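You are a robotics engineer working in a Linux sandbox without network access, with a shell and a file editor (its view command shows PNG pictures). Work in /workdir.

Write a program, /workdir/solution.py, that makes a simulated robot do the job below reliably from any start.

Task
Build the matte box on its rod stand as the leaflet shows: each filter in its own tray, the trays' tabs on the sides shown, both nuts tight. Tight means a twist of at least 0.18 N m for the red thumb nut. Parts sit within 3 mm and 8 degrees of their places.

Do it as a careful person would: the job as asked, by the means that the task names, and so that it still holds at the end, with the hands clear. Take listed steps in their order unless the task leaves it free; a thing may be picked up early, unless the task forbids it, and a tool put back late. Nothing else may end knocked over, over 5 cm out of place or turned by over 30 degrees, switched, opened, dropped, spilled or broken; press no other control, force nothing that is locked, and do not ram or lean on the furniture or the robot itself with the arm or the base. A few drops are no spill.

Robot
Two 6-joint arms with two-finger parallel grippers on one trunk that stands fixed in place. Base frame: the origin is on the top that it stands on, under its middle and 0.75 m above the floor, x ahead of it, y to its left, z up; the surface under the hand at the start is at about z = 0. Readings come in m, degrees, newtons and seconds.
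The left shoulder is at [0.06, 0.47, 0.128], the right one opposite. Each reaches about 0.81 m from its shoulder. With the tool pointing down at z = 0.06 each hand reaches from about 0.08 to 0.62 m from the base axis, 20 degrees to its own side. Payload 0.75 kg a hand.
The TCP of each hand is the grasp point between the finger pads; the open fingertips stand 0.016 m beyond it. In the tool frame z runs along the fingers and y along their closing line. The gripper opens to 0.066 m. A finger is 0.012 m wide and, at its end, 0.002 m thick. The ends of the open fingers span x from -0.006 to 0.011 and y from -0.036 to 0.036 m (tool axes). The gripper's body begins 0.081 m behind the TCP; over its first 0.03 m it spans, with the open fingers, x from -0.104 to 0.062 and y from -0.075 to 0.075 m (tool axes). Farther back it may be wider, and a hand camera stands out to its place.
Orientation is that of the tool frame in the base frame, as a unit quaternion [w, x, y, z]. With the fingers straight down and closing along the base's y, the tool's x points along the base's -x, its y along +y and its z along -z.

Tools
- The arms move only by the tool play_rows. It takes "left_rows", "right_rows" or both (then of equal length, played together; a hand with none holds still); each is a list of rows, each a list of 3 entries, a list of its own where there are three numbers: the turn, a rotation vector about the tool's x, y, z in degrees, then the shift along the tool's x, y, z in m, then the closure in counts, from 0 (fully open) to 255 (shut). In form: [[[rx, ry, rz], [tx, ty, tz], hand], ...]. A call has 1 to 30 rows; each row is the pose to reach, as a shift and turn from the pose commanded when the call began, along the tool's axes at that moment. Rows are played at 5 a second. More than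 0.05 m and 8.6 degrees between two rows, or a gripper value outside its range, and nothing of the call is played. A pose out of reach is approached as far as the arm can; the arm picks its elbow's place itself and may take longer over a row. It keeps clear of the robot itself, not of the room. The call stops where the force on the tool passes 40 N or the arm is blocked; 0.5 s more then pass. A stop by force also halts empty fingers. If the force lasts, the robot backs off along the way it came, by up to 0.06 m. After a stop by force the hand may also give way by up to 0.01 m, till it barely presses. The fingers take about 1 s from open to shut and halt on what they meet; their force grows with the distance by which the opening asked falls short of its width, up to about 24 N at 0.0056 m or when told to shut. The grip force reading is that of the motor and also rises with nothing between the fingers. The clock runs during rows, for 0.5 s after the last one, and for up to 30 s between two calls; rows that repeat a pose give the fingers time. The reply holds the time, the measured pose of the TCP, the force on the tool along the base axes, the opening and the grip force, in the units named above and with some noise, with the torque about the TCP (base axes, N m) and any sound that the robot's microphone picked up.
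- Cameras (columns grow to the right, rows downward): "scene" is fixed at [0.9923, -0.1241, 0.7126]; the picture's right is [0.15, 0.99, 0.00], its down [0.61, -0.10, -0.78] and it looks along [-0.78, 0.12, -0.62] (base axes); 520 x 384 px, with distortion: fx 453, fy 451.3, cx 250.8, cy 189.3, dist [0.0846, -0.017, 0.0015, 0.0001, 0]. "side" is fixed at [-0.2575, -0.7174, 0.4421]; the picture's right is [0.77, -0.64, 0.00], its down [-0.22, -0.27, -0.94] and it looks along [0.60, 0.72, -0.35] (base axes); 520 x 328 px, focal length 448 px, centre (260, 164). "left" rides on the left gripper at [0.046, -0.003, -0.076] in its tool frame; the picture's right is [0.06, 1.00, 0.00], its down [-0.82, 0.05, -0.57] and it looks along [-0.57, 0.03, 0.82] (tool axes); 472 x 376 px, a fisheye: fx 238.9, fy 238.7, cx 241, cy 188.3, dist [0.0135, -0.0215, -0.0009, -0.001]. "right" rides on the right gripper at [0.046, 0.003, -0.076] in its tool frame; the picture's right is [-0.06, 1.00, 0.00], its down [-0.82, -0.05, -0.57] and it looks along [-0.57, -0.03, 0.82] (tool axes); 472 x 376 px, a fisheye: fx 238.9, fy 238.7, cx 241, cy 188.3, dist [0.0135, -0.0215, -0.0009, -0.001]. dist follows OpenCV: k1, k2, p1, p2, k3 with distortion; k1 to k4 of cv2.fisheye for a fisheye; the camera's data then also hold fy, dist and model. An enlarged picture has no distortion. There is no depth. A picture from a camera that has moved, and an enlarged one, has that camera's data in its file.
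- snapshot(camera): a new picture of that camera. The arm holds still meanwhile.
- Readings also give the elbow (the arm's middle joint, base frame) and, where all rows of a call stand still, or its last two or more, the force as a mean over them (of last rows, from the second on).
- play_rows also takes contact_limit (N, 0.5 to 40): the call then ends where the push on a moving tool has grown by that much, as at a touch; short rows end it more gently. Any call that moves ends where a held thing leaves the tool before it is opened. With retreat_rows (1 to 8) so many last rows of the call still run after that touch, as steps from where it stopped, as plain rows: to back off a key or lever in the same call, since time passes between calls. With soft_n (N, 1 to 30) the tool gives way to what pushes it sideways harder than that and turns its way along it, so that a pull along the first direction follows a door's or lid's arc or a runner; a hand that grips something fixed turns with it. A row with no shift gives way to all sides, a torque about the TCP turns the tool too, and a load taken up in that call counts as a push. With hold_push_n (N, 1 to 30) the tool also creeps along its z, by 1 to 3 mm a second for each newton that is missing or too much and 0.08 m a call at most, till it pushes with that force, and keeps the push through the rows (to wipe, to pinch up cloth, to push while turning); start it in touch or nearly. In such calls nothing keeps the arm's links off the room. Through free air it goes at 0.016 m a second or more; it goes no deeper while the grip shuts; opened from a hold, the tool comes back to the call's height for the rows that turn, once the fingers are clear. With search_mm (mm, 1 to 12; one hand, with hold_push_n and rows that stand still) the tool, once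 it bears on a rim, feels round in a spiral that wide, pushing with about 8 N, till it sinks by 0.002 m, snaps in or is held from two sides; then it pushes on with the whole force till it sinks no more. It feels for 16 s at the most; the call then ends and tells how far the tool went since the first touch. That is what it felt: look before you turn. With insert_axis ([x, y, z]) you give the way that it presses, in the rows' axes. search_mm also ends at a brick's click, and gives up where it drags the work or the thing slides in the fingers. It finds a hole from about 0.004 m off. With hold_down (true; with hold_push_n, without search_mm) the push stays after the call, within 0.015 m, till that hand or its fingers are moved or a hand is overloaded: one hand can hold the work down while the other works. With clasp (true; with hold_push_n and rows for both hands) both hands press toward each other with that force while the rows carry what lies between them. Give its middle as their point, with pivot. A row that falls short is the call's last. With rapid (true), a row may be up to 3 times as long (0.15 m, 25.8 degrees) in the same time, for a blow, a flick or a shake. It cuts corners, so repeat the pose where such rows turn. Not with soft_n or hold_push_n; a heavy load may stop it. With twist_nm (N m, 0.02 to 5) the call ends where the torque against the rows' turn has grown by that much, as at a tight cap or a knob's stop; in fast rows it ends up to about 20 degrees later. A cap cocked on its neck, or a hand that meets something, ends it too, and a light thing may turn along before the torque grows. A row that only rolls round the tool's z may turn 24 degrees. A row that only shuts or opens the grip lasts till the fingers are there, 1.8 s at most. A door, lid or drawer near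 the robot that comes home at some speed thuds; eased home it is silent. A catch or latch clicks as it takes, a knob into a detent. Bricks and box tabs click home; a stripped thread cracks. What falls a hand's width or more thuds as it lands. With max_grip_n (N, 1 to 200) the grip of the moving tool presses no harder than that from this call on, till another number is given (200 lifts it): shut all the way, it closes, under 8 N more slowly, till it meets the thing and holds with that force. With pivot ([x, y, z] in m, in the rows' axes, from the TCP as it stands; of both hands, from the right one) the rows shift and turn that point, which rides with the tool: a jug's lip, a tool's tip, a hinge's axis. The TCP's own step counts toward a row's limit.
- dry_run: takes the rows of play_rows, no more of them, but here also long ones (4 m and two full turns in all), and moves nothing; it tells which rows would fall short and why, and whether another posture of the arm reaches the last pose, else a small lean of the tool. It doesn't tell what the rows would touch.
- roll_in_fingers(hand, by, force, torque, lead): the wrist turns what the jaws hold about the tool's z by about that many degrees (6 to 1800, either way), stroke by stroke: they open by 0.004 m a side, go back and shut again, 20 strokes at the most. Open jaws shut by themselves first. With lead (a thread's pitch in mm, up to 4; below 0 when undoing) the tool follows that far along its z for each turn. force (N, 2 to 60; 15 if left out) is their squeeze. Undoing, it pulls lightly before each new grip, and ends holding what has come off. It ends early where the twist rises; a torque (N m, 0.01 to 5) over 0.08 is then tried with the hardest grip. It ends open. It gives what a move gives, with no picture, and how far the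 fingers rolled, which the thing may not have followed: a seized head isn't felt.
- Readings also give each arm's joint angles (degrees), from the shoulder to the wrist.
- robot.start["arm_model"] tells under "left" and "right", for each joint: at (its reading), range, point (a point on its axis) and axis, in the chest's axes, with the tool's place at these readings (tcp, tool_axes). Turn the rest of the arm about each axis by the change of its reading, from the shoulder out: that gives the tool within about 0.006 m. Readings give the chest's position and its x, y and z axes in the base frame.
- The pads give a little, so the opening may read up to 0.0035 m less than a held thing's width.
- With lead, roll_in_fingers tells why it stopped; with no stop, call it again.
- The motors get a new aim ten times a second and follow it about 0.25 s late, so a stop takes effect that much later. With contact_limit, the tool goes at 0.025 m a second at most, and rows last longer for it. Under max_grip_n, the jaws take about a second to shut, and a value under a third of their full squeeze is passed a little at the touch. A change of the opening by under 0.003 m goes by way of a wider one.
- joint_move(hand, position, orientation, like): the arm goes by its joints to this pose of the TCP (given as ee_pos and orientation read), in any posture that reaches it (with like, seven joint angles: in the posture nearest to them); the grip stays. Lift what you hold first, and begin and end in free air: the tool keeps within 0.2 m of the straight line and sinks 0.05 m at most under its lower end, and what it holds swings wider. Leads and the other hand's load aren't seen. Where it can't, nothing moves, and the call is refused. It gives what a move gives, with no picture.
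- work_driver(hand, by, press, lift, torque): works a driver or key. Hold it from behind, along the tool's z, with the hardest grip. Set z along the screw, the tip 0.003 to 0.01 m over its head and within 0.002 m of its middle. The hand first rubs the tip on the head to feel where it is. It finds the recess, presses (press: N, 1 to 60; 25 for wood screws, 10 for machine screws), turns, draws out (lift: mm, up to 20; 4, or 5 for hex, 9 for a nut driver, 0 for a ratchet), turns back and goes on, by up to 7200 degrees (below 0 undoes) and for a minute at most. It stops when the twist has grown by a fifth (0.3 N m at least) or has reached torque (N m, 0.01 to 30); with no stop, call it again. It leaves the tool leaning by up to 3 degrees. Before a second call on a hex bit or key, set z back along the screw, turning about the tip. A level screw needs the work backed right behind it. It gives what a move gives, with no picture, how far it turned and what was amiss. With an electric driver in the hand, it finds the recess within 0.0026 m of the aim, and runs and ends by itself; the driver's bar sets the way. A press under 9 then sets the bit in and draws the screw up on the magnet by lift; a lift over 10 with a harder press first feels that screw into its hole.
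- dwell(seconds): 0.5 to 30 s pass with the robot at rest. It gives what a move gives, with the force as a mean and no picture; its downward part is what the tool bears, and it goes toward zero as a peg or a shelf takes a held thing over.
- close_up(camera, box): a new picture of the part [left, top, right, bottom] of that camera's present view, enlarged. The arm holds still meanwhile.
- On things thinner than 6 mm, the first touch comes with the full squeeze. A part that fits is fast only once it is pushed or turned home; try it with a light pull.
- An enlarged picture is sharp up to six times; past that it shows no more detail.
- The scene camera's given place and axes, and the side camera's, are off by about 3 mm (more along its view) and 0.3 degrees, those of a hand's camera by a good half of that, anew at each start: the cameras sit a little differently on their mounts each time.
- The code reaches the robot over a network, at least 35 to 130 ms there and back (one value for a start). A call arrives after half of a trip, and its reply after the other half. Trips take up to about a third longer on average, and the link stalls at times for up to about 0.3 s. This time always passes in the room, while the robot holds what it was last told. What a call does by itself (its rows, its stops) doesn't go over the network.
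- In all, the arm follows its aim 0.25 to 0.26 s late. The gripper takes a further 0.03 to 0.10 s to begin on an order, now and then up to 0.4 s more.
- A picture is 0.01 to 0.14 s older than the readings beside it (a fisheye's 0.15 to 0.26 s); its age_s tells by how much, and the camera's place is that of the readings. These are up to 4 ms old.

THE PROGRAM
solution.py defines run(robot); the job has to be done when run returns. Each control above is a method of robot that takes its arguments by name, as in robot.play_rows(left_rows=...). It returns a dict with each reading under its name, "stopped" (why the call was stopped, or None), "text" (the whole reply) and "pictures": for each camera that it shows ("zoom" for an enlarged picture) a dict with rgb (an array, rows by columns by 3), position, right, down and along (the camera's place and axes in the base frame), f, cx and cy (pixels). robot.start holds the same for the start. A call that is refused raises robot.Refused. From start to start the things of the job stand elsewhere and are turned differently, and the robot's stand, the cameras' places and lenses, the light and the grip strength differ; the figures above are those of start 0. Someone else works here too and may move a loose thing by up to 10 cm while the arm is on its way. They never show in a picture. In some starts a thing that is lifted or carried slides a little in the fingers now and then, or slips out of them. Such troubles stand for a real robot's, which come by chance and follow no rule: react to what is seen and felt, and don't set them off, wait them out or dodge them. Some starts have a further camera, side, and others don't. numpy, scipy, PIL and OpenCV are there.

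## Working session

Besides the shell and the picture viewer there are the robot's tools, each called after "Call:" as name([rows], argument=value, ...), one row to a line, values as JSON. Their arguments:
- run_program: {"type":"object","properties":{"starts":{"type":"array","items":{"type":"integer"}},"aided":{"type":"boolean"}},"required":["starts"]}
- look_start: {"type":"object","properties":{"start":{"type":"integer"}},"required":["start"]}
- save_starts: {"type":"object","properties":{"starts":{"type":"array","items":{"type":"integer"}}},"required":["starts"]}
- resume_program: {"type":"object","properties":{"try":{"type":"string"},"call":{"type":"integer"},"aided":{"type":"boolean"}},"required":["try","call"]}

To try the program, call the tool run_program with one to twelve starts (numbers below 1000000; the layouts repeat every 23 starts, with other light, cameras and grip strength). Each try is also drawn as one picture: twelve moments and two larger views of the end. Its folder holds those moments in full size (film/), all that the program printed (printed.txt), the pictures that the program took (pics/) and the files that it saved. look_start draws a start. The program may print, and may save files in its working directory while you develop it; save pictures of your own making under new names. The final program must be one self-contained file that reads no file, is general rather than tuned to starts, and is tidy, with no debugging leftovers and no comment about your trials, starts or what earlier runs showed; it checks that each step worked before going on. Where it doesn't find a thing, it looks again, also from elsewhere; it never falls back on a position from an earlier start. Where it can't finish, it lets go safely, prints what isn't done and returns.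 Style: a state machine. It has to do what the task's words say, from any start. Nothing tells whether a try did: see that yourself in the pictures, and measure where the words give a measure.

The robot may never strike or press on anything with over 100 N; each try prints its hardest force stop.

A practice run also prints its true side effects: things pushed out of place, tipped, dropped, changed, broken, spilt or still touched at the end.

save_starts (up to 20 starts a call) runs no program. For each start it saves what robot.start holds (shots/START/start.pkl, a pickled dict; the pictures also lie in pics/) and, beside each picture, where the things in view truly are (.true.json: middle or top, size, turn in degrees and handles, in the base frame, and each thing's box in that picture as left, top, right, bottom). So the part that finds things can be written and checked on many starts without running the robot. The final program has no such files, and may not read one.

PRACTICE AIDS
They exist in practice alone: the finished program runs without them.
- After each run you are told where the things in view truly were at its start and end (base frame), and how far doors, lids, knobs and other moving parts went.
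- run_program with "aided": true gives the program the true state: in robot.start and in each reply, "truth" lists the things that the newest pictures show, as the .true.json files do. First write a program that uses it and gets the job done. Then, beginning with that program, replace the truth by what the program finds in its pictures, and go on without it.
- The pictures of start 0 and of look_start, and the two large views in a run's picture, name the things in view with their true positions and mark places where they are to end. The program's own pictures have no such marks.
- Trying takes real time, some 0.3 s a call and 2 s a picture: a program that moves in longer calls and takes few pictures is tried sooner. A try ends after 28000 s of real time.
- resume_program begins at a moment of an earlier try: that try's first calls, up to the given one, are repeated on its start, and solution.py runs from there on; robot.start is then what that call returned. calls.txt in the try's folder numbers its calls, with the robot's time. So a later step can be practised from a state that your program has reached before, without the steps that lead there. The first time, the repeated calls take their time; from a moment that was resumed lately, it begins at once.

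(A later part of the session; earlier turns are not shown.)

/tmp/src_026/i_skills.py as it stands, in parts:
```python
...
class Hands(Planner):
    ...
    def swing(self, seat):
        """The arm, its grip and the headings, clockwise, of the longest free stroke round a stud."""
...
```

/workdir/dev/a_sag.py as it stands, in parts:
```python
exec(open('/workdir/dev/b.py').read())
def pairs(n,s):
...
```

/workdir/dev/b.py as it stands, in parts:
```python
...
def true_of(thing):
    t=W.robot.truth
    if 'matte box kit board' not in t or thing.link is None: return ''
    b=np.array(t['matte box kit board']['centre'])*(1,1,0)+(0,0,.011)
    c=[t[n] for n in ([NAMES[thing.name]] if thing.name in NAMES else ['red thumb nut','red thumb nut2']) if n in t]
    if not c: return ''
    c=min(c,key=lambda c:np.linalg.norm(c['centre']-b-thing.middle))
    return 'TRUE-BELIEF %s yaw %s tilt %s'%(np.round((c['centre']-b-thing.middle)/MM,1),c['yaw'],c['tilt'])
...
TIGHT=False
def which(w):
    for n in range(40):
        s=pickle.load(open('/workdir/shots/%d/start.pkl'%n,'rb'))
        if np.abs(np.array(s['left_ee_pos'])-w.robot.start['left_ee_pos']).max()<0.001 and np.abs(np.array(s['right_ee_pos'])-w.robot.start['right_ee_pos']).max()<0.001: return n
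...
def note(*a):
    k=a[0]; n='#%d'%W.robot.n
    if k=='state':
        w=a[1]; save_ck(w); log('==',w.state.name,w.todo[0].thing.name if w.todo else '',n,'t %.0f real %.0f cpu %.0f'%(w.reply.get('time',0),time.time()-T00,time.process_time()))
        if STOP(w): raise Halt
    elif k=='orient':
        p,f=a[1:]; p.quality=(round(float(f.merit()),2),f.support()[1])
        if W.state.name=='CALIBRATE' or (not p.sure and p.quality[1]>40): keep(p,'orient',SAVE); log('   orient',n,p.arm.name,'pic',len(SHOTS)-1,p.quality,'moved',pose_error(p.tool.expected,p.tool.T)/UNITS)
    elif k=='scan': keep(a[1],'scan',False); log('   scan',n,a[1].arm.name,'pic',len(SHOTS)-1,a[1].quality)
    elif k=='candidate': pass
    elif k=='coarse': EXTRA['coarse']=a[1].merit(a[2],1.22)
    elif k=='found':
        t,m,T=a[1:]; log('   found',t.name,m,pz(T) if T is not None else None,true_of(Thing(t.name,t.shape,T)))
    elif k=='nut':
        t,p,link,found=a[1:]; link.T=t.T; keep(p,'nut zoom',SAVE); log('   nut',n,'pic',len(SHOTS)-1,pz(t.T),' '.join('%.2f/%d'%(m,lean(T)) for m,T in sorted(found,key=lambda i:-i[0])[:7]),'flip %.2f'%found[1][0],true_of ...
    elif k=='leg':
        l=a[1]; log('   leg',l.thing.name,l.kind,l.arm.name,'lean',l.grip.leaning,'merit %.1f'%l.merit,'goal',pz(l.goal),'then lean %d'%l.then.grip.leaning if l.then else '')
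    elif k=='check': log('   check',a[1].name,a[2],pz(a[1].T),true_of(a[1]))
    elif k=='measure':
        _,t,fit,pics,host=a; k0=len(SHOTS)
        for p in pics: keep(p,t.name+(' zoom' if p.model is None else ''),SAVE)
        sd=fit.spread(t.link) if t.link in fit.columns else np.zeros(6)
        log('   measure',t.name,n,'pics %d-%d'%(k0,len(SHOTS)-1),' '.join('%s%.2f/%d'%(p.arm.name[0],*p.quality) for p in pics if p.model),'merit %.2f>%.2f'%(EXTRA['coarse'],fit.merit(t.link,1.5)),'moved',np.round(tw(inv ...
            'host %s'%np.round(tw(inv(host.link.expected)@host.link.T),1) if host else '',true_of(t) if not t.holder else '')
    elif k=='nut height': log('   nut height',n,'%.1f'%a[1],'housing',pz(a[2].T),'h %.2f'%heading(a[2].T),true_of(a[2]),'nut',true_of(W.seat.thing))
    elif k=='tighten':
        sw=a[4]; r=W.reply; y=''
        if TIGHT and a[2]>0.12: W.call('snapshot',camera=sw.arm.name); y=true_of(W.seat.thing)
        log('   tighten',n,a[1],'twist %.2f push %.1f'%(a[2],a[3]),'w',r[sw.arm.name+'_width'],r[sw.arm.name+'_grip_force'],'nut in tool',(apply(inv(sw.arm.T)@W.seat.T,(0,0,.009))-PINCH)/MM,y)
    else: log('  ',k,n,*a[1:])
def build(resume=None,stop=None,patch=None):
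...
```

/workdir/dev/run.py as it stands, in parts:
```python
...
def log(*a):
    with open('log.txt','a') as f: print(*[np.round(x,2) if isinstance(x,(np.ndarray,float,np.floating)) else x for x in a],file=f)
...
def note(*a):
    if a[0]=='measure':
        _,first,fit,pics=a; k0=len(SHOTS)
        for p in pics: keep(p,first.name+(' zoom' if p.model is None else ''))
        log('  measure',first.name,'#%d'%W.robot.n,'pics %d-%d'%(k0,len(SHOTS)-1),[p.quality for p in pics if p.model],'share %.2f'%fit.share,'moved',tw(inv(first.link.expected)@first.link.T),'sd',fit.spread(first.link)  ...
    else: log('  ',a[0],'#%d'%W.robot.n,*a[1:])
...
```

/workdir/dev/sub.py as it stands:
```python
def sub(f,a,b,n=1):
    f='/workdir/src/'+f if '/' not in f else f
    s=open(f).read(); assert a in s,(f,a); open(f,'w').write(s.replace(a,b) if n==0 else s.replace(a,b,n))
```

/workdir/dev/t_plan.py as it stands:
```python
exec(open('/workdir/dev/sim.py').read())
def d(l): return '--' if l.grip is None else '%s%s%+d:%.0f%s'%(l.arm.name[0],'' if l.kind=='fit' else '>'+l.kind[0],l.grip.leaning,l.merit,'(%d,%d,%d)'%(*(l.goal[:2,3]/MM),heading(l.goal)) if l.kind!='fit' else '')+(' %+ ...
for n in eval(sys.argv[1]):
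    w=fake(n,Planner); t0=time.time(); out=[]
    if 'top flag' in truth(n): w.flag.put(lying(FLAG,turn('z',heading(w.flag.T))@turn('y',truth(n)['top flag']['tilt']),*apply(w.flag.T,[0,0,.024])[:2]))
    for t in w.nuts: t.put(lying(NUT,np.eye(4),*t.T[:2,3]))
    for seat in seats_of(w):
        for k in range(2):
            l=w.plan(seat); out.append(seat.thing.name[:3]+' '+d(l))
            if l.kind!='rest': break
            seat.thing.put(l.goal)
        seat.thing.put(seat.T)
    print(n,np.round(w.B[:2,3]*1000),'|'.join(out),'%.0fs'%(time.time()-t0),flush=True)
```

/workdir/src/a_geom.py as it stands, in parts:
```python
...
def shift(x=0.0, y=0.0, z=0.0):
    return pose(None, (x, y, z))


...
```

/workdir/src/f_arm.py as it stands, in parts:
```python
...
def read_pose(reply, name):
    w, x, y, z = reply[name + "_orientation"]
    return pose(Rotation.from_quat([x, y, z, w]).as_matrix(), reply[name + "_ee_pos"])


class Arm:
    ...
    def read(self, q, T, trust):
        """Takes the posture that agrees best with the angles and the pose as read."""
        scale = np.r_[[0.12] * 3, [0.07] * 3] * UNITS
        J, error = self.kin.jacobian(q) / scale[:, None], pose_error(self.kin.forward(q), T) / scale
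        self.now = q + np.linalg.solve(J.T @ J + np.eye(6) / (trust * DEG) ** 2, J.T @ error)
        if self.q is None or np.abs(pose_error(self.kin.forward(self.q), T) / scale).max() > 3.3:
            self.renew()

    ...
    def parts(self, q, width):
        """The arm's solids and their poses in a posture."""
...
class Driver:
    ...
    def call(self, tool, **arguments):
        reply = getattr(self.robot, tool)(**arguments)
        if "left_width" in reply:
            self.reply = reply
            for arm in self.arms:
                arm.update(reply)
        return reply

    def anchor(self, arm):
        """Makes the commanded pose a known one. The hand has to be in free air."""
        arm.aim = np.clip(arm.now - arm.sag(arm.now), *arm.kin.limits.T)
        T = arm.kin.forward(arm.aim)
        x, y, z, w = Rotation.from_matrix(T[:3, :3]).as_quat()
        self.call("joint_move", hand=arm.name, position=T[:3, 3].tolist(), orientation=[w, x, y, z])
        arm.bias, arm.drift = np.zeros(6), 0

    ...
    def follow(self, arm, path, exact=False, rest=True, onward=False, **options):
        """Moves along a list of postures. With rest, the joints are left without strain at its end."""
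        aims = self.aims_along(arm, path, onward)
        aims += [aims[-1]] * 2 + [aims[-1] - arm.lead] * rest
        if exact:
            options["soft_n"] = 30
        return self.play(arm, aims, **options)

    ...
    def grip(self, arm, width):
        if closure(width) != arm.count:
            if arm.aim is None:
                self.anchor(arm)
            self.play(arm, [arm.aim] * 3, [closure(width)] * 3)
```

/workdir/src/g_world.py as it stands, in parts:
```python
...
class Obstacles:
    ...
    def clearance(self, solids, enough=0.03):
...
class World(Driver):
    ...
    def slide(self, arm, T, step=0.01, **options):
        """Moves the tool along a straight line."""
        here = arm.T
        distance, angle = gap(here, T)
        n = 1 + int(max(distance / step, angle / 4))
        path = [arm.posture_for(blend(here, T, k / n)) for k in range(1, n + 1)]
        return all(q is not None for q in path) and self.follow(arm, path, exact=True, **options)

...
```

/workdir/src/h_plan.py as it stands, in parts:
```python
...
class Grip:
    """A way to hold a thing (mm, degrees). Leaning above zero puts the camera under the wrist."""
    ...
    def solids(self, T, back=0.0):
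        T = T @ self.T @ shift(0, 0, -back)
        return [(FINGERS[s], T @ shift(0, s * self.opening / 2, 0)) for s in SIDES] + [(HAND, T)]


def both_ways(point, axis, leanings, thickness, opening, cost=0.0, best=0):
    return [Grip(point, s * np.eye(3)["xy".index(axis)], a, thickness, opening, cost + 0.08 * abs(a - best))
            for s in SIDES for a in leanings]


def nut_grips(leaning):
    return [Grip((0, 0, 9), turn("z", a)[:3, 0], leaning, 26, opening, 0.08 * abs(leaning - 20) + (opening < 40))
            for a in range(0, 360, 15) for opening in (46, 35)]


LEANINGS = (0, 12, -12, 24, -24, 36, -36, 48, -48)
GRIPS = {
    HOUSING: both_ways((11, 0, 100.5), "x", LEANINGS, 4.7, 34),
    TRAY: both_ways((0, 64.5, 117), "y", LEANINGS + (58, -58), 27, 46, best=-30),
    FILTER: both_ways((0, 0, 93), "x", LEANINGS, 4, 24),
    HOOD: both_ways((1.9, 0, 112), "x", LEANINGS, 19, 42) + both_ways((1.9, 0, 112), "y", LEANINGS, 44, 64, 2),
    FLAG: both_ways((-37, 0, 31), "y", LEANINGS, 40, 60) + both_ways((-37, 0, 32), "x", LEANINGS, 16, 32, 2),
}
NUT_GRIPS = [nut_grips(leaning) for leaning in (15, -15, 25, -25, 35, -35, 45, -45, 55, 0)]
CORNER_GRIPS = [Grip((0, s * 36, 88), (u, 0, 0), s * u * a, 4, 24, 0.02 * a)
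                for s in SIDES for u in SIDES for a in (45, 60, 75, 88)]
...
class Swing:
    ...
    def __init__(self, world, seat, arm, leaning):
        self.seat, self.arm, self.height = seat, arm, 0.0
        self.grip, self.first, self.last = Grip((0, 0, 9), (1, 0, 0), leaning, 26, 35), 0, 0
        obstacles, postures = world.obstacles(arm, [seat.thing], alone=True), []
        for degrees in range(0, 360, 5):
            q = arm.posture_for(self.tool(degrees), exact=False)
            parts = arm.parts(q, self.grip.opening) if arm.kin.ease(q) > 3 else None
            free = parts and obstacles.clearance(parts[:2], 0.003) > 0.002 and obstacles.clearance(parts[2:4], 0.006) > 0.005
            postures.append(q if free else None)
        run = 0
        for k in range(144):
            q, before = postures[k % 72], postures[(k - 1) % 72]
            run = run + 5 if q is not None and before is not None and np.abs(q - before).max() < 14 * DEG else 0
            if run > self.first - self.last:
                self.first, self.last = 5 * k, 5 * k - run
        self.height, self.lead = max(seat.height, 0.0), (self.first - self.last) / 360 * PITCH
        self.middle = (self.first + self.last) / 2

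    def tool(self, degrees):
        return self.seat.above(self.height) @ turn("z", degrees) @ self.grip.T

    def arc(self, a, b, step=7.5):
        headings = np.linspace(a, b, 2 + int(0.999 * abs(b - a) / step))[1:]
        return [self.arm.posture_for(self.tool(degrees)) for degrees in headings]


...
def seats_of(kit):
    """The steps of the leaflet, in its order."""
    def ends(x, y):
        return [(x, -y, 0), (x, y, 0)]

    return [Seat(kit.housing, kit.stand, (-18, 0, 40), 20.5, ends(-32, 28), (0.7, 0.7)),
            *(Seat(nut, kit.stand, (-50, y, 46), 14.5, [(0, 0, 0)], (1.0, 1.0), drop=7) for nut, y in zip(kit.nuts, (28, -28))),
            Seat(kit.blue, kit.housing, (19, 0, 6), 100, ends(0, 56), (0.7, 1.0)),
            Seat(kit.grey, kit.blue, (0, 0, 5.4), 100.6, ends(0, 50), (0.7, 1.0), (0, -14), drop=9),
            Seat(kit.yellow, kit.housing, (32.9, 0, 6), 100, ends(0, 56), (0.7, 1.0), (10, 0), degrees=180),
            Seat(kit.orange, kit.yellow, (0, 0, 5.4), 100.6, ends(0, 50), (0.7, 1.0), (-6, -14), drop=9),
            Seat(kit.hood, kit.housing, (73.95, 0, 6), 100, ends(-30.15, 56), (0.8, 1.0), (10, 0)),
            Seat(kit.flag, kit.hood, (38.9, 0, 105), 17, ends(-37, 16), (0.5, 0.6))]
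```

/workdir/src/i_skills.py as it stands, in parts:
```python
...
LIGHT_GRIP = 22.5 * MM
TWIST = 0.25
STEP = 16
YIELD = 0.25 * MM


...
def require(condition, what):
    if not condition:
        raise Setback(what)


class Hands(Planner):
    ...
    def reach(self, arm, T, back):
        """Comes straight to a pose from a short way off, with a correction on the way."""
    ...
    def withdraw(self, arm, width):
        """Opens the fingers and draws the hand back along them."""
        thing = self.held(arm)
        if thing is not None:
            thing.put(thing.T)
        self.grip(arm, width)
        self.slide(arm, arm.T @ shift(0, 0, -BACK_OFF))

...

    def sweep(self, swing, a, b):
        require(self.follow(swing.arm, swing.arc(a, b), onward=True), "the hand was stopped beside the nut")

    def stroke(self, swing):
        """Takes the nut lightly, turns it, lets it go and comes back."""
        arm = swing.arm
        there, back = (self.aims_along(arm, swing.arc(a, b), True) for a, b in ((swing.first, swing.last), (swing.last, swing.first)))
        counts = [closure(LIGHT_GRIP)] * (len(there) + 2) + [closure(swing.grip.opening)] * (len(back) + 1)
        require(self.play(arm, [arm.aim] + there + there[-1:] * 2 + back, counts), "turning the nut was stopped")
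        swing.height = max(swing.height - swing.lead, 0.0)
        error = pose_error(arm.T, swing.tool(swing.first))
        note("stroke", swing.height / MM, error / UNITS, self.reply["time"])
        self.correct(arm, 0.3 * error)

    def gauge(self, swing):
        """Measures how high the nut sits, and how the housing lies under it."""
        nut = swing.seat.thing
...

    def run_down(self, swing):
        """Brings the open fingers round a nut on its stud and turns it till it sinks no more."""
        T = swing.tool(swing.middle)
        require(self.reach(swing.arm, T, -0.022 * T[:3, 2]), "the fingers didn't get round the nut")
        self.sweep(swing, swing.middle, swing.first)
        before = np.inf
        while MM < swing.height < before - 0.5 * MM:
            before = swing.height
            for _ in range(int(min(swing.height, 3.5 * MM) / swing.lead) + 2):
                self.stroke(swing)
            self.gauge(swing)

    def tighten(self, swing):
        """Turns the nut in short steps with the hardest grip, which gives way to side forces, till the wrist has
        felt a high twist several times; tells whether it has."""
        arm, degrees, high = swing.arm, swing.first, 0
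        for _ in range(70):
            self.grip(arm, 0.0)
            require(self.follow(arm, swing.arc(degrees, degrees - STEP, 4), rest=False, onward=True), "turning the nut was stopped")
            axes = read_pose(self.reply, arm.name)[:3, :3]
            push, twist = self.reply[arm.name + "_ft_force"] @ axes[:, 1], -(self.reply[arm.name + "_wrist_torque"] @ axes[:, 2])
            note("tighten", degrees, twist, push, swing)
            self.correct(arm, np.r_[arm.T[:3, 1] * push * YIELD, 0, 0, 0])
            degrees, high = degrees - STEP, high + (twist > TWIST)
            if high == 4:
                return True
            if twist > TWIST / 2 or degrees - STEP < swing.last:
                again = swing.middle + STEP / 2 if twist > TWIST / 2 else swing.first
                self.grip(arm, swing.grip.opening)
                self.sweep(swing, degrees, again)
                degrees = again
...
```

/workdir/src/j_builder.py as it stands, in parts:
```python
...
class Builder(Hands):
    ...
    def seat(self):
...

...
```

```bash
cd /workdir
cat > /tmp/e.py <<'EOF'
exec(open('/workdir/dev/sub.py').read())
f='src/h_plan.py'
sub(f,'''def nut_grips(leaning):
    return [Grip((0, 0, 9),''','''def clear_of(shape, grips):
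    """Those grips at which the open hand gets to the shape without touching it."""
    alone = Obstacles([(shape, shift(0, 0, 1))])
    return [grip for grip in grips if all(alone.clearance(grip.solids(shift(0, 0, 1), back)) > 0 for back in (0, 0.01, 0.02))]


def nut_grips(leaning):
    return [Grip((0, 0, 8.5),''')
sub(f,'''    HOUSING: both_ways((11, 0, 100.5), "x", LEANINGS, 4.7, 34),
    TRAY: both_ways((0, 64.5, 117), "y", LEANINGS + (58, -58), 27, 46, best=-30),
    FILTER: both_ways((0, 0, 93), "x", LEANINGS, 4, 24),
    HOOD: both_ways((1.9, 0, 112), "x", LEANINGS, 19, 42) + both_ways((1.9, 0, 112), "y", LEANINGS, 44, 64, 2),
    FLAG: both_ways((-37, 0, 31), "y", LEANINGS, 40, 60) + both_ways((-37, 0, 32), "x", LEANINGS, 16, 32, 2),
}''','''    HOUSING: [Grip((11, s * 35, 88), (u, 0, 0), -s * u * a, 4.7, 34, 0.08 * a) for s in SIDES for u in SIDES for a in range(0, 49, 12)],
    TRAY: both_ways((0, 64.5, 113.5), "y", LEANINGS + (58, -58), 27, 46, best=-30),
    FILTER: both_ways((0, 0, 78), "x", LEANINGS, 4, 24),
    HOOD: both_ways((1.9, 0, 109.5), "y", LEANINGS, 44, 64) + both_ways((1.9, 0, 111.5), "x", LEANINGS, 19, 38, 1),
    FLAG: clear_of(FLAG, both_ways((-38, 0, 24), "y", LEANINGS, 40, 60) + both_ways((-38, 0, 29), "y", LEANINGS, 40, 60, 2)
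                   + both_ways((-37, 0, 32), "x", LEANINGS, 16, 32, 4)),
}''')
sub(f,"CORNER_GRIPS = [Grip((0, s * 36, 88)","CORNER_GRIPS = [Grip((0, s * 34, 76)")
sub(f,"(0, -14), drop=9)","(0, -14), drop=24)")
sub(f,"(-6, -14), drop=9)","(-6, -14), drop=24)")
sub(f,"        self.middle = (self.first + self.last) / 2\n","        self.at = self.middle = (self.first + self.last) / 2\n")
f='src/i_skills.py'
s=open(f).read()
a=s.index("    def sweep(self"); b=s.index("    def stroke(self")
s=s[:a]+'''    def sweep(self, swing, degrees, **options):
        if degrees != swing.at:
            require(self.follow(swing.arm, swing.arc(swing.at, degrees), onward=True, **options), "the hand was stopped at the nut")
            swing.at = degrees

'''+s[b:]
s=s.replace('''        arm = swing.arm
        there, back =''','''        arm = swing.arm
        self.sweep(swing, swing.first)
        there, back =''')
a=s.index("    def run_down(self")
s=s[:a]+'''    def run_down(self, swing):
        """Brings the open fingers round a nut on its stud and turns it till it is about down."""
        T, before = swing.tool(swing.middle), np.inf
        require(self.reach(swing.arm, T, -0.022 * T[:3, 2]), "the fingers didn't get round the nut")
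        while 2 * MM < swing.height < before - 0.5 * MM:
            before = swing.height
            for _ in range(int(min(swing.height - MM, 3.5 * MM) / swing.lead) + 1):
                self.stroke(swing)
            self.gauge(swing)

    def wrench(self, swing):
        """Gives the nut a short turn with the hardest grip; tells the twist that the wrist feels at its end."""
        arm = swing.arm
        self.sweep(swing, swing.middle + WRENCH / 2)
        self.grip(arm, 0.0)
        self.sweep(swing, swing.middle - WRENCH / 2, rest=False)
        twist = -(self.reply[arm.name + "_wrist_torque"] @ read_pose(self.reply, arm.name)[:3, 2])
        note("tighten", swing.at, twist, self.reply[arm.name + "_ft_force"] @ read_pose(self.reply, arm.name)[:3, 1], swing)
        self.grip(arm, swing.grip.opening)
        return twist

    def tighten(self, swing):
        """Turns the nut on till it has withstood the hardest grip several times; tells whether it has."""
        twists = [0.0]
        while len(twists) < 25 and sum(twist > TWIST for twist in twists) < 6:
            twists.append(self.wrench(swing))
            for _ in range(2 * (max(twists[-2:]) < 0.7 * TWIST)):
                self.stroke(swing)
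        return len(twists) < 25
'''
s=s.replace('''TWIST = 0.25
STEP = 16
YIELD = 0.25 * MM
''','''TWIST = 0.18
WRENCH = 24
''')
open(f,'w').write(s)
EOF
python3 /tmp/e.py; (timeout 500 python3 dev/t_plan.py "[0,1,2,3,4,5,6,7,8,9,10,11]" > /tmp/p1.txt & timeout 500 python3 dev/t_plan.py "[12,13,14,15,16,17,18,19,20,21,22]" > /tmp/p2.txt; wait); cat /tmp/p1.txt /tmp/p2.txt | cut -c1-330
```

```text
0 [405. -70.] hou l-48:5|fir l+15:15|sec r+35:13|blu r-24:13|gre l>p-45:14(-200,0,0) -12 f0|yel r-36:13|ora l>p-45:14(-200,0,180) -12 f1|hoo r+0:15|fla r+0:15 6s
1 [405. -70.] hou l-48:5|fir r>r+35:12(-197,19,165)|fir l-25:11|sec l+25:13|blu r-24:13|gre l>p-45:14(-200,0,0) -12 f0|yel r-36:13|ora l>p-45:14(-200,0,180) -12 f1|hoo r+0:15|fla r+0:15 17s
2 [ 455. -120.] hou l>r+48:5(1,119,180)|hou r>r-48:11(-110,-29,-180)|fir r+15:14|sec r+35:13|blu r-24:15|gre l>p-45:14(-200,0,180) -12 f1|yel r-24:15|ora l>p-45:14(-200,0,180) -12 f1|hoo r+0:15|fla r+0:15 5s
3 [355. -20.] hou l-24:13|fir --|sec r+0:13|blu l-36:15|gre l>p-45:13(-120,0,-30) +24 f0|yel l-36:14|ora l>p+60:13(-120,0,150) +24 f1|hoo r+12:14|fla r+0:15 24s
4 [ 455. -120.] hou l>r-36:10(1,139,0)|hou r-48:10|fir r+15:14|sec r+0:11|blu r-24:15|gre l>p-45:14(-200,0,180) -12 f1|yel r-24:15|ora l>p-45:14(-200,0,180) -12 f1|hoo r+0:15|fla r+0:15 6s
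5 [355. -70.] hou l>r-36:12(-110,-29,0)|hou r+0:15|fir r+25:14|sec l+15:15|blu r-24:15|gre l>p-45:14(-120,0,0) -12 f0|yel l-36:11|ora l>p-45:14(-120,0,180) -12 f1|hoo r+0:15|fla r+0:15 4s
6 [405. -70.] hou l-48:5|fir r+0:13|sec r+15:15|blu r-24:13|gre l>p-45:14(-200,0,0) -12 f0|yel r-36:13|ora l>p-45:14(-200,0,180) -12 f1|hoo r+0:15|fla r+0:13 4s
7 [355. -20.] hou l-24:13|fir l+25:12|sec r+0:13|blu l-36:15|gre l>p-45:13(-120,0,-30) +24 f0|yel l-36:14|ora l>p+60:13(-120,0,150) +24 f1|hoo r-12:14|fla r+0:15 7s
8 [ 455. -120.] hou l>r+48:11(1,119,0)|hou r+48:11|fir r+25:14|sec r+15:15|blu r-24:15|gre l>p-45:14(-200,0,180) -12 f1|yel r-24:15|ora l>p-45:14(-200,0,180) -12 f1|hoo r+0:15|fla r+0:15 5s
9 [ 455. -120.] hou l>r+48:9(1,79,180)|hou r-24:10|fir r+15:14|sec l+25:14|blu r-24:15|gre l>p-45:14(-200,0,180) -12 f1|yel r-24:15|ora l>p-45:14(-200,0,180) -12 f1|hoo r+0:15|fla r+0:15 2s
10 [405. -70.] hou l>r-36:12(1,79,0)|hou r+36:12|fir l+15:15|sec r+35:13|blu r-24:13|gre l>p-45:14(-200,0,0) -12 f0|yel r-36:13|ora l>p-45:14(-200,0,180) -12 f1|hoo r+0:15|fla r+0:15 8s
11 [405. -70.] hou l-48:5|fir l+15:15|sec r+15:15|blu r-24:13|gre l>p-45:14(-200,0,0) -12 f0|yel r-36:13|ora l>p-45:14(-200,0,180) -12 f1|hoo r+0:15|fla r+0:15 2s
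12 [355. -70.] hou l>r-36:12(-110,-29,0)|hou r+0:15|fir r+15:14|sec l+35:13|blu r-24:15|gre l>p-45:14(-120,0,0) -12 f0|yel l-36:11|ora l>p-45:14(-120,0,180) -12 f1|hoo r+0:15|fla r+12:12 9s
13 [405. -70.] hou l>r-24:9(1,59,180)|hou r-24:13|fir l+15:15|sec l+15:15|blu r-24:13|gre l>p-45:14(-200,0,0) -12 f0|yel r-36:13|ora l>p-45:14(-200,0,180) -12 f1|hoo r+0:15|fla r+0:15 4s
14 [ 455. -120.] hou l>r+48:5(1,119,180)|hou r>r-48:11(-110,-29,-180)|fir r+15:14|sec r+15:15|blu r-24:15|gre l>p-45:14(-200,0,180) -12 f1|yel r-24:15|ora l>p-45:14(-200,0,180) -12 f1|hoo r+0:15|fla r+0:15 4s
15 [405. -70.] hou l-48:5|fir r+0:13|sec r+15:15|blu r-24:13|gre l>p-45:14(-200,0,0) -12 f0|yel r-36:13|ora l>p-45:14(-200,0,180) -12 f1|hoo r+0:15|fla r+0:15 4s
16 [455. -70.] hou l>r-36:3(-110,-29,-180)|hou r+0:15|fir l+15:14|sec r+35:12|blu r+36:10|gre l>p+45:13(-200,0,180) -24 f1|yel r-36:15|ora l>p-45:14(-200,0,180) -12 f1|hoo r+12:14|fla r+0:15 4s
17 [405. -70.] hou l-48:5|fir r+0:13|sec r+35:13|blu r-24:13|gre l>p-45:14(-200,0,0) -12 f0|yel r-36:13|ora l>p-45:14(-200,0,180) -12 f1|hoo r+0:15|fla r+0:15 4s
18 [405. -70.] hou l>r+36:12(1,59,180)|hou r-24:13|fir l+15:15|sec r+15:15|blu r-24:13|gre l>p-45:14(-200,0,0) -12 f0|yel r-36:13|ora l>p-45:14(-200,0,180) -12 f1|hoo r+0:15|fla r+0:15 3s
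19 [405. -70.] hou l-48:5|fir r+0:13|sec r+15:15|blu r-24:13|gre l>p-45:14(-200,0,0) -12 f0|yel r-36:13|ora l>p-45:14(-200,0,180) -12 f1|hoo r+0:15|fla r+0:15 3s
20 [355. -70.] hou l>r-36:12(-110,-29,0)|hou r+0:15|fir l+15:15|sec r+15:15|blu r-24:15|gre l>p-45:14(-120,0,0) -12 f0|yel l-36:11|ora l>p-45:14(-120,0,180) -12 f1|hoo r+0:15|fla r+0:15 4s
21 [405. -70.] hou l>r+24:12(1,119,0)|hou r+48:11|fir l+25:14|sec r+15:15|blu r-24:13|gre l>p-45:14(-200,0,0) -12 f0|yel r-36:13|ora l>p-45:14(-200,0,180) -12 f1|hoo r+0:15|fla r+0:15 6s
22 [355. -70.] hou l>r+36:12(-110,-29,-180)|hou r+0:15|fir r+25:14|sec l+15:15|blu r-24:15|gre l>p-45:14(-120,0,0) -12 f0|yel l-36:11|ora l>p-45:14(-120,0,180) -12 f1|hoo r+0:15|fla r+0:15 3s
```

```bash
cd /workdir; cat > solution.py <<'EOF'
exec(open('/workdir/dev/b.py').read())
def meter(w,sw,thr,sign):
    arm=sw.arm; a=sw.middle+sign*14
    w.sweep(sw,a); w.grip(arm,0.0)
    ok=w.follow(arm,sw.arc(a,a-sign*28,2.0),rest=False,onward=True,twist_nm=thr); sw.at=a-sign*28
    r=w.reply; tq=-(r[arm.name+'_wrist_torque']@read_pose(r,arm.name)[:3,2])
    w.grip(arm,sw.grip.opening); w.call('snapshot',camera=arm.name)
    log('METER',sign,thr,'free' if ok else 'FIRED '+r['stopped'][:110],'reading %.2f'%tq,true_of(w.seat.thing))
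    if not ok:
        w.withdraw(arm,sw.grip.opening); w.anchor(arm); T=sw.tool(sw.middle); sw.at=sw.middle
        w.slide(arm,T@shift(0,0,-BACK_OFF)); w.reach(arm,T,-0.022*T[:3,2])
    return not ok
_tighten=Hands.tighten
def tighten(w,sw):
    ok=_tighten(w,sw)
    if not EXTRA.get('metered'):
        EXTRA['metered']=True
        for thr in (0.17,0.21,0.25,0.29):
            if not meter(w,sw,thr,1): break
        for thr in (0.14,0.18,0.22,0.26):
            if not meter(w,sw,thr,-1): break
        ok=_tighten(w,sw)
    return ok
Hands.tighten=tighten
def patch(w):
    global TIGHT
    w.PATIENCE=4; TIGHT=True
    log('start',which(w))
run=build(patch=patch)
EOF
sed -i 's/if TIGHT and a\[2\]>0.12:/if TIGHT:/' dev/b.py
```

```text
(no output)
```

Call:
run_program(starts=[5,14,8,11], aided=true)

```text
start 5: the program ran to its end; ended at 2600 s after 1324 calls; force stops 0; side effects: none; picture: runs/031_start5/film.png
truly, at the start (base frame, m): filter housing middle [0.381, 0.252, 0.064], turned 124.0 degrees; blue filter tray middle [0.206, 0.08, 0.076], turned -90.0 degrees; yellow filter tray middle [0.184, 0.138, 0.076], turned 90.0 degrees; grey square filter middle [0.195, 0.242, 0.061], turned -90.0 degrees; orange square filter middle [0.195, 0.192, 0.061], turned -90.0 degrees; lens hood middle [0.142, -0.347, 0.072], turned -104.0 degrees; top flag middle [0.365, -0.342, 0.035], turned -90.0 degrees; red thumb nut middle [0.351, -0.092, 0.018], turned -146.0 degrees; red thumb nut middle [0.386, 0.038, 0.018], turned 134.0 degrees; rod stand middle [0.245, -0.075, 0.042], turned -90.0 degrees; matte box kit board middle [0.355, -0.07, 0.024], turned -90.0 degrees; matte box leaflet middle [0.516, -0.07, 0.144], turned -90.0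 degrees
truly, at the end (base frame, m): filter housing middle [0.246, -0.057, 0.104], turned -90.0 degrees; blue filter tray middle [0.258, -0.075, 0.122], turned -90.0 degrees; yellow filter tray middle [0.236, -0.089, 0.122], turned 90.0 degrees; grey square filter middle [0.247, -0.075, 0.113], turned -90.0 degrees; orange square filter middle [0.247, -0.089, 0.113], turned 91.0 degrees; lens hood middle [0.246, -0.131, 0.118], turned -90.0 degrees; top flag middle [0.247, -0.171, 0.185], turned -90.0 degrees; red thumb nut middle [0.217, -0.025, 0.064], turned -21.0 degrees; red thumb nut middle [0.273, -0.025, 0.064], turned 46.0 degrees
The matte box is built.

start 14: the program ran to its end; ended at 1737 s after 812 calls; force stops 0; side effects: none; picture: runs/031_start14/film.png
truly, at the start (base frame, m): filter housing middle [0.482, 0.25, 0.061], turned -157.0 degrees; blue filter tray middle [0.306, 0.03, 0.076], turned -90.0 degrees; yellow filter tray middle [0.284, 0.088, 0.076], turned 90.0 degrees; grey square filter middle [0.295, 0.192, 0.061], turned -90.0 degrees; orange square filter middle [0.295, 0.142, 0.061], turned -90.0 degrees; lens hood middle [0.275, -0.426, 0.072], turned 109.0 degrees; top flag middle [0.465, -0.392, 0.035], turned -90.0 degrees; red thumb nut middle [0.331, -0.266, 0.018], turned 18.0 degrees; red thumb nut middle [0.177, -0.243, 0.013], turned -88.0 degrees; rod stand middle [0.345, -0.125, 0.042], turned -90.0 degrees; matte box kit board middle [0.455, -0.12, 0.024], turned -90.0 degrees; matte box leaflet middle [0.616, -0.12, 0.144], turned -90.0 degrees
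truly, at the end (base frame, m): filter housing middle [0.345, -0.107, 0.104], turned -90.0 degrees; blue filter tray middle [0.356, -0.126, 0.122], turned -90.0 degrees; yellow filter tray middle [0.334, -0.139, 0.122], turned 90.0 degrees; grey square filter middle [0.344, -0.126, 0.113], turned 90.0 degrees; orange square filter middle [0.346, -0.139, 0.113], turned 90.0 degrees; lens hood middle [0.345, -0.181, 0.118], turned -90.0 degrees; top flag middle [0.345, -0.221, 0.185], turned -90.0 degrees; red thumb nut middle [0.373, -0.075, 0.064], turned -118.0 degrees; red thumb nut middle [0.317, -0.075, 0.064], turned -44.0 degrees
The matte box is built.

start 8: the program ran to its end; ended at 2060 s after 999 calls; force stops 0; side effects: none; picture: runs/031_start8/film.png
truly, at the start (base frame, m): filter housing middle [0.488, 0.173, 0.064], turned 108.0 degrees; blue filter tray middle [0.306, 0.03, 0.076], turned -90.0 degrees; yellow filter tray middle [0.284, 0.088, 0.076], turned 90.0 degrees; grey square filter middle [0.295, 0.192, 0.061], turned -90.0 degrees; orange square filter middle [0.295, 0.142, 0.061], turned -90.0 degrees; lens hood middle [0.215, -0.399, 0.072], turned 53.0 degrees; top flag middle [0.457, -0.475, 0.009], turned -89.0 degrees; red thumb nut middle [0.183, -0.277, 0.01], turned -50.0 degrees; red thumb nut middle [0.25, -0.26, 0.018], turned -171.0 degrees; rod stand middle [0.345, -0.125, 0.042], turned -90.0 degrees; matte box kit board middle [0.455, -0.12, 0.024], turned -90.0 degrees; matte box leaflet middle [0.616, -0.12, 0.144], turned -90.0 degrees
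truly, at the end (base frame, m): filter housing middle [0.346, -0.107, 0.104], turned -90.0 degrees; blue filter tray middle [0.358, -0.125, 0.122], turned -90.0 degrees; yellow filter tray middle [0.335, -0.139, 0.122], turned 90.0 degrees; grey square filter middle [0.347, -0.125, 0.113], turned 90.0 degrees; orange square filter middle [0.345, -0.14, 0.113], turned 90.0 degrees; lens hood middle [0.346, -0.181, 0.118], turned -90.0 degrees; top flag middle [0.345, -0.221, 0.185], turned -90.0 degrees; red thumb nut middle [0.317, -0.075, 0.064], turned -158.0 degrees; red thumb nut middle [0.373, -0.075, 0.064], turned -163.0 degrees
The matte box is built.

start 11: the program ran to its end; ended at 756 s after 314 calls; force stops 0; side effects: none; picture: runs/031_start11/film.png
truly, at the start (base frame, m): filter housing middle [0.432, 0.232, 0.064], turned -170.0 degrees; blue filter tray middle [0.256, 0.08, 0.076], turned -90.0 degrees; yellow filter tray middle [0.234, 0.138, 0.076], turned 90.0 degrees; grey square filter middle [0.245, 0.242, 0.061], turned -90.0 degrees; orange square filter middle [0.245, 0.192, 0.061], turned -90.0 degrees; lens hood middle [0.172, -0.317, 0.072], turned 40.0 degrees; top flag middle [0.462, -0.429, 0.009], turned -74.0 degrees; red thumb nut middle [0.135, -0.103, 0.013], turned 78.0 degrees; red thumb nut middle [0.354, -0.253, 0.018], turned 34.0 degrees; rod stand middle [0.295, -0.075, 0.042], turned -90.0 degrees; matte box kit board middle [0.405, -0.07, 0.024], turned -90.0 degrees; matte box leaflet middle [0.566, -0.07, 0.144], turned -90.0 degrees
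truly, at the end (base frame, m): filter housing middle [0.296, -0.056, 0.104], turned -89.0 degrees; blue filter tray middle [0.256, 0.08, 0.076], turned -90.0 degrees; yellow filter tray middle [0.234, 0.138, 0.076], turned 90.0 degrees; grey square filter middle [0.245, 0.242, 0.061], turned -90.0 degrees; orange square filter middle [0.245, 0.192, 0.061], turned -90.0 degrees; lens hood middle [0.172, -0.317, 0.072], turned 40.0 degrees; top flag middle [0.462, -0.429, 0.009], turned -74.0 degrees; red thumb nut middle [0.135, -0.103, 0.013], turned 78.0 degrees; red thumb nut middle [0.323, -0.025, 0.064], turned 179.0 degrees; rod stand middle [0.295, -0.075, 0.042], turned -90.0 degrees; matte box kit board middle [0.405, -0.07, 0.024], turned -90.0 degrees; matte box leaflet middle [0.566, -0.07, 0.144], turned -90.0 degrees
Traceback (most recent call last):
  File "<string>", line 82, in run
  File "/workdir/src/j_builder.py", line 36, in run
    self.state = getattr(self, "on_" + self.state.name.lower())()
                 ~~~~~~~~~~~~~~~~~~~~~~~~~~~~~~~~~~~~~~~~~~~~~~^^
  File "/workdir/src/j_builder.py", line 175, in on_recover
    if self.leg is None or not self.leg.thing.holder:
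                               ^^^^^^^^^^^^^^
AttributeError: 'Leg' object has no attribute 'thing'. Did you mean: 'then'?
```

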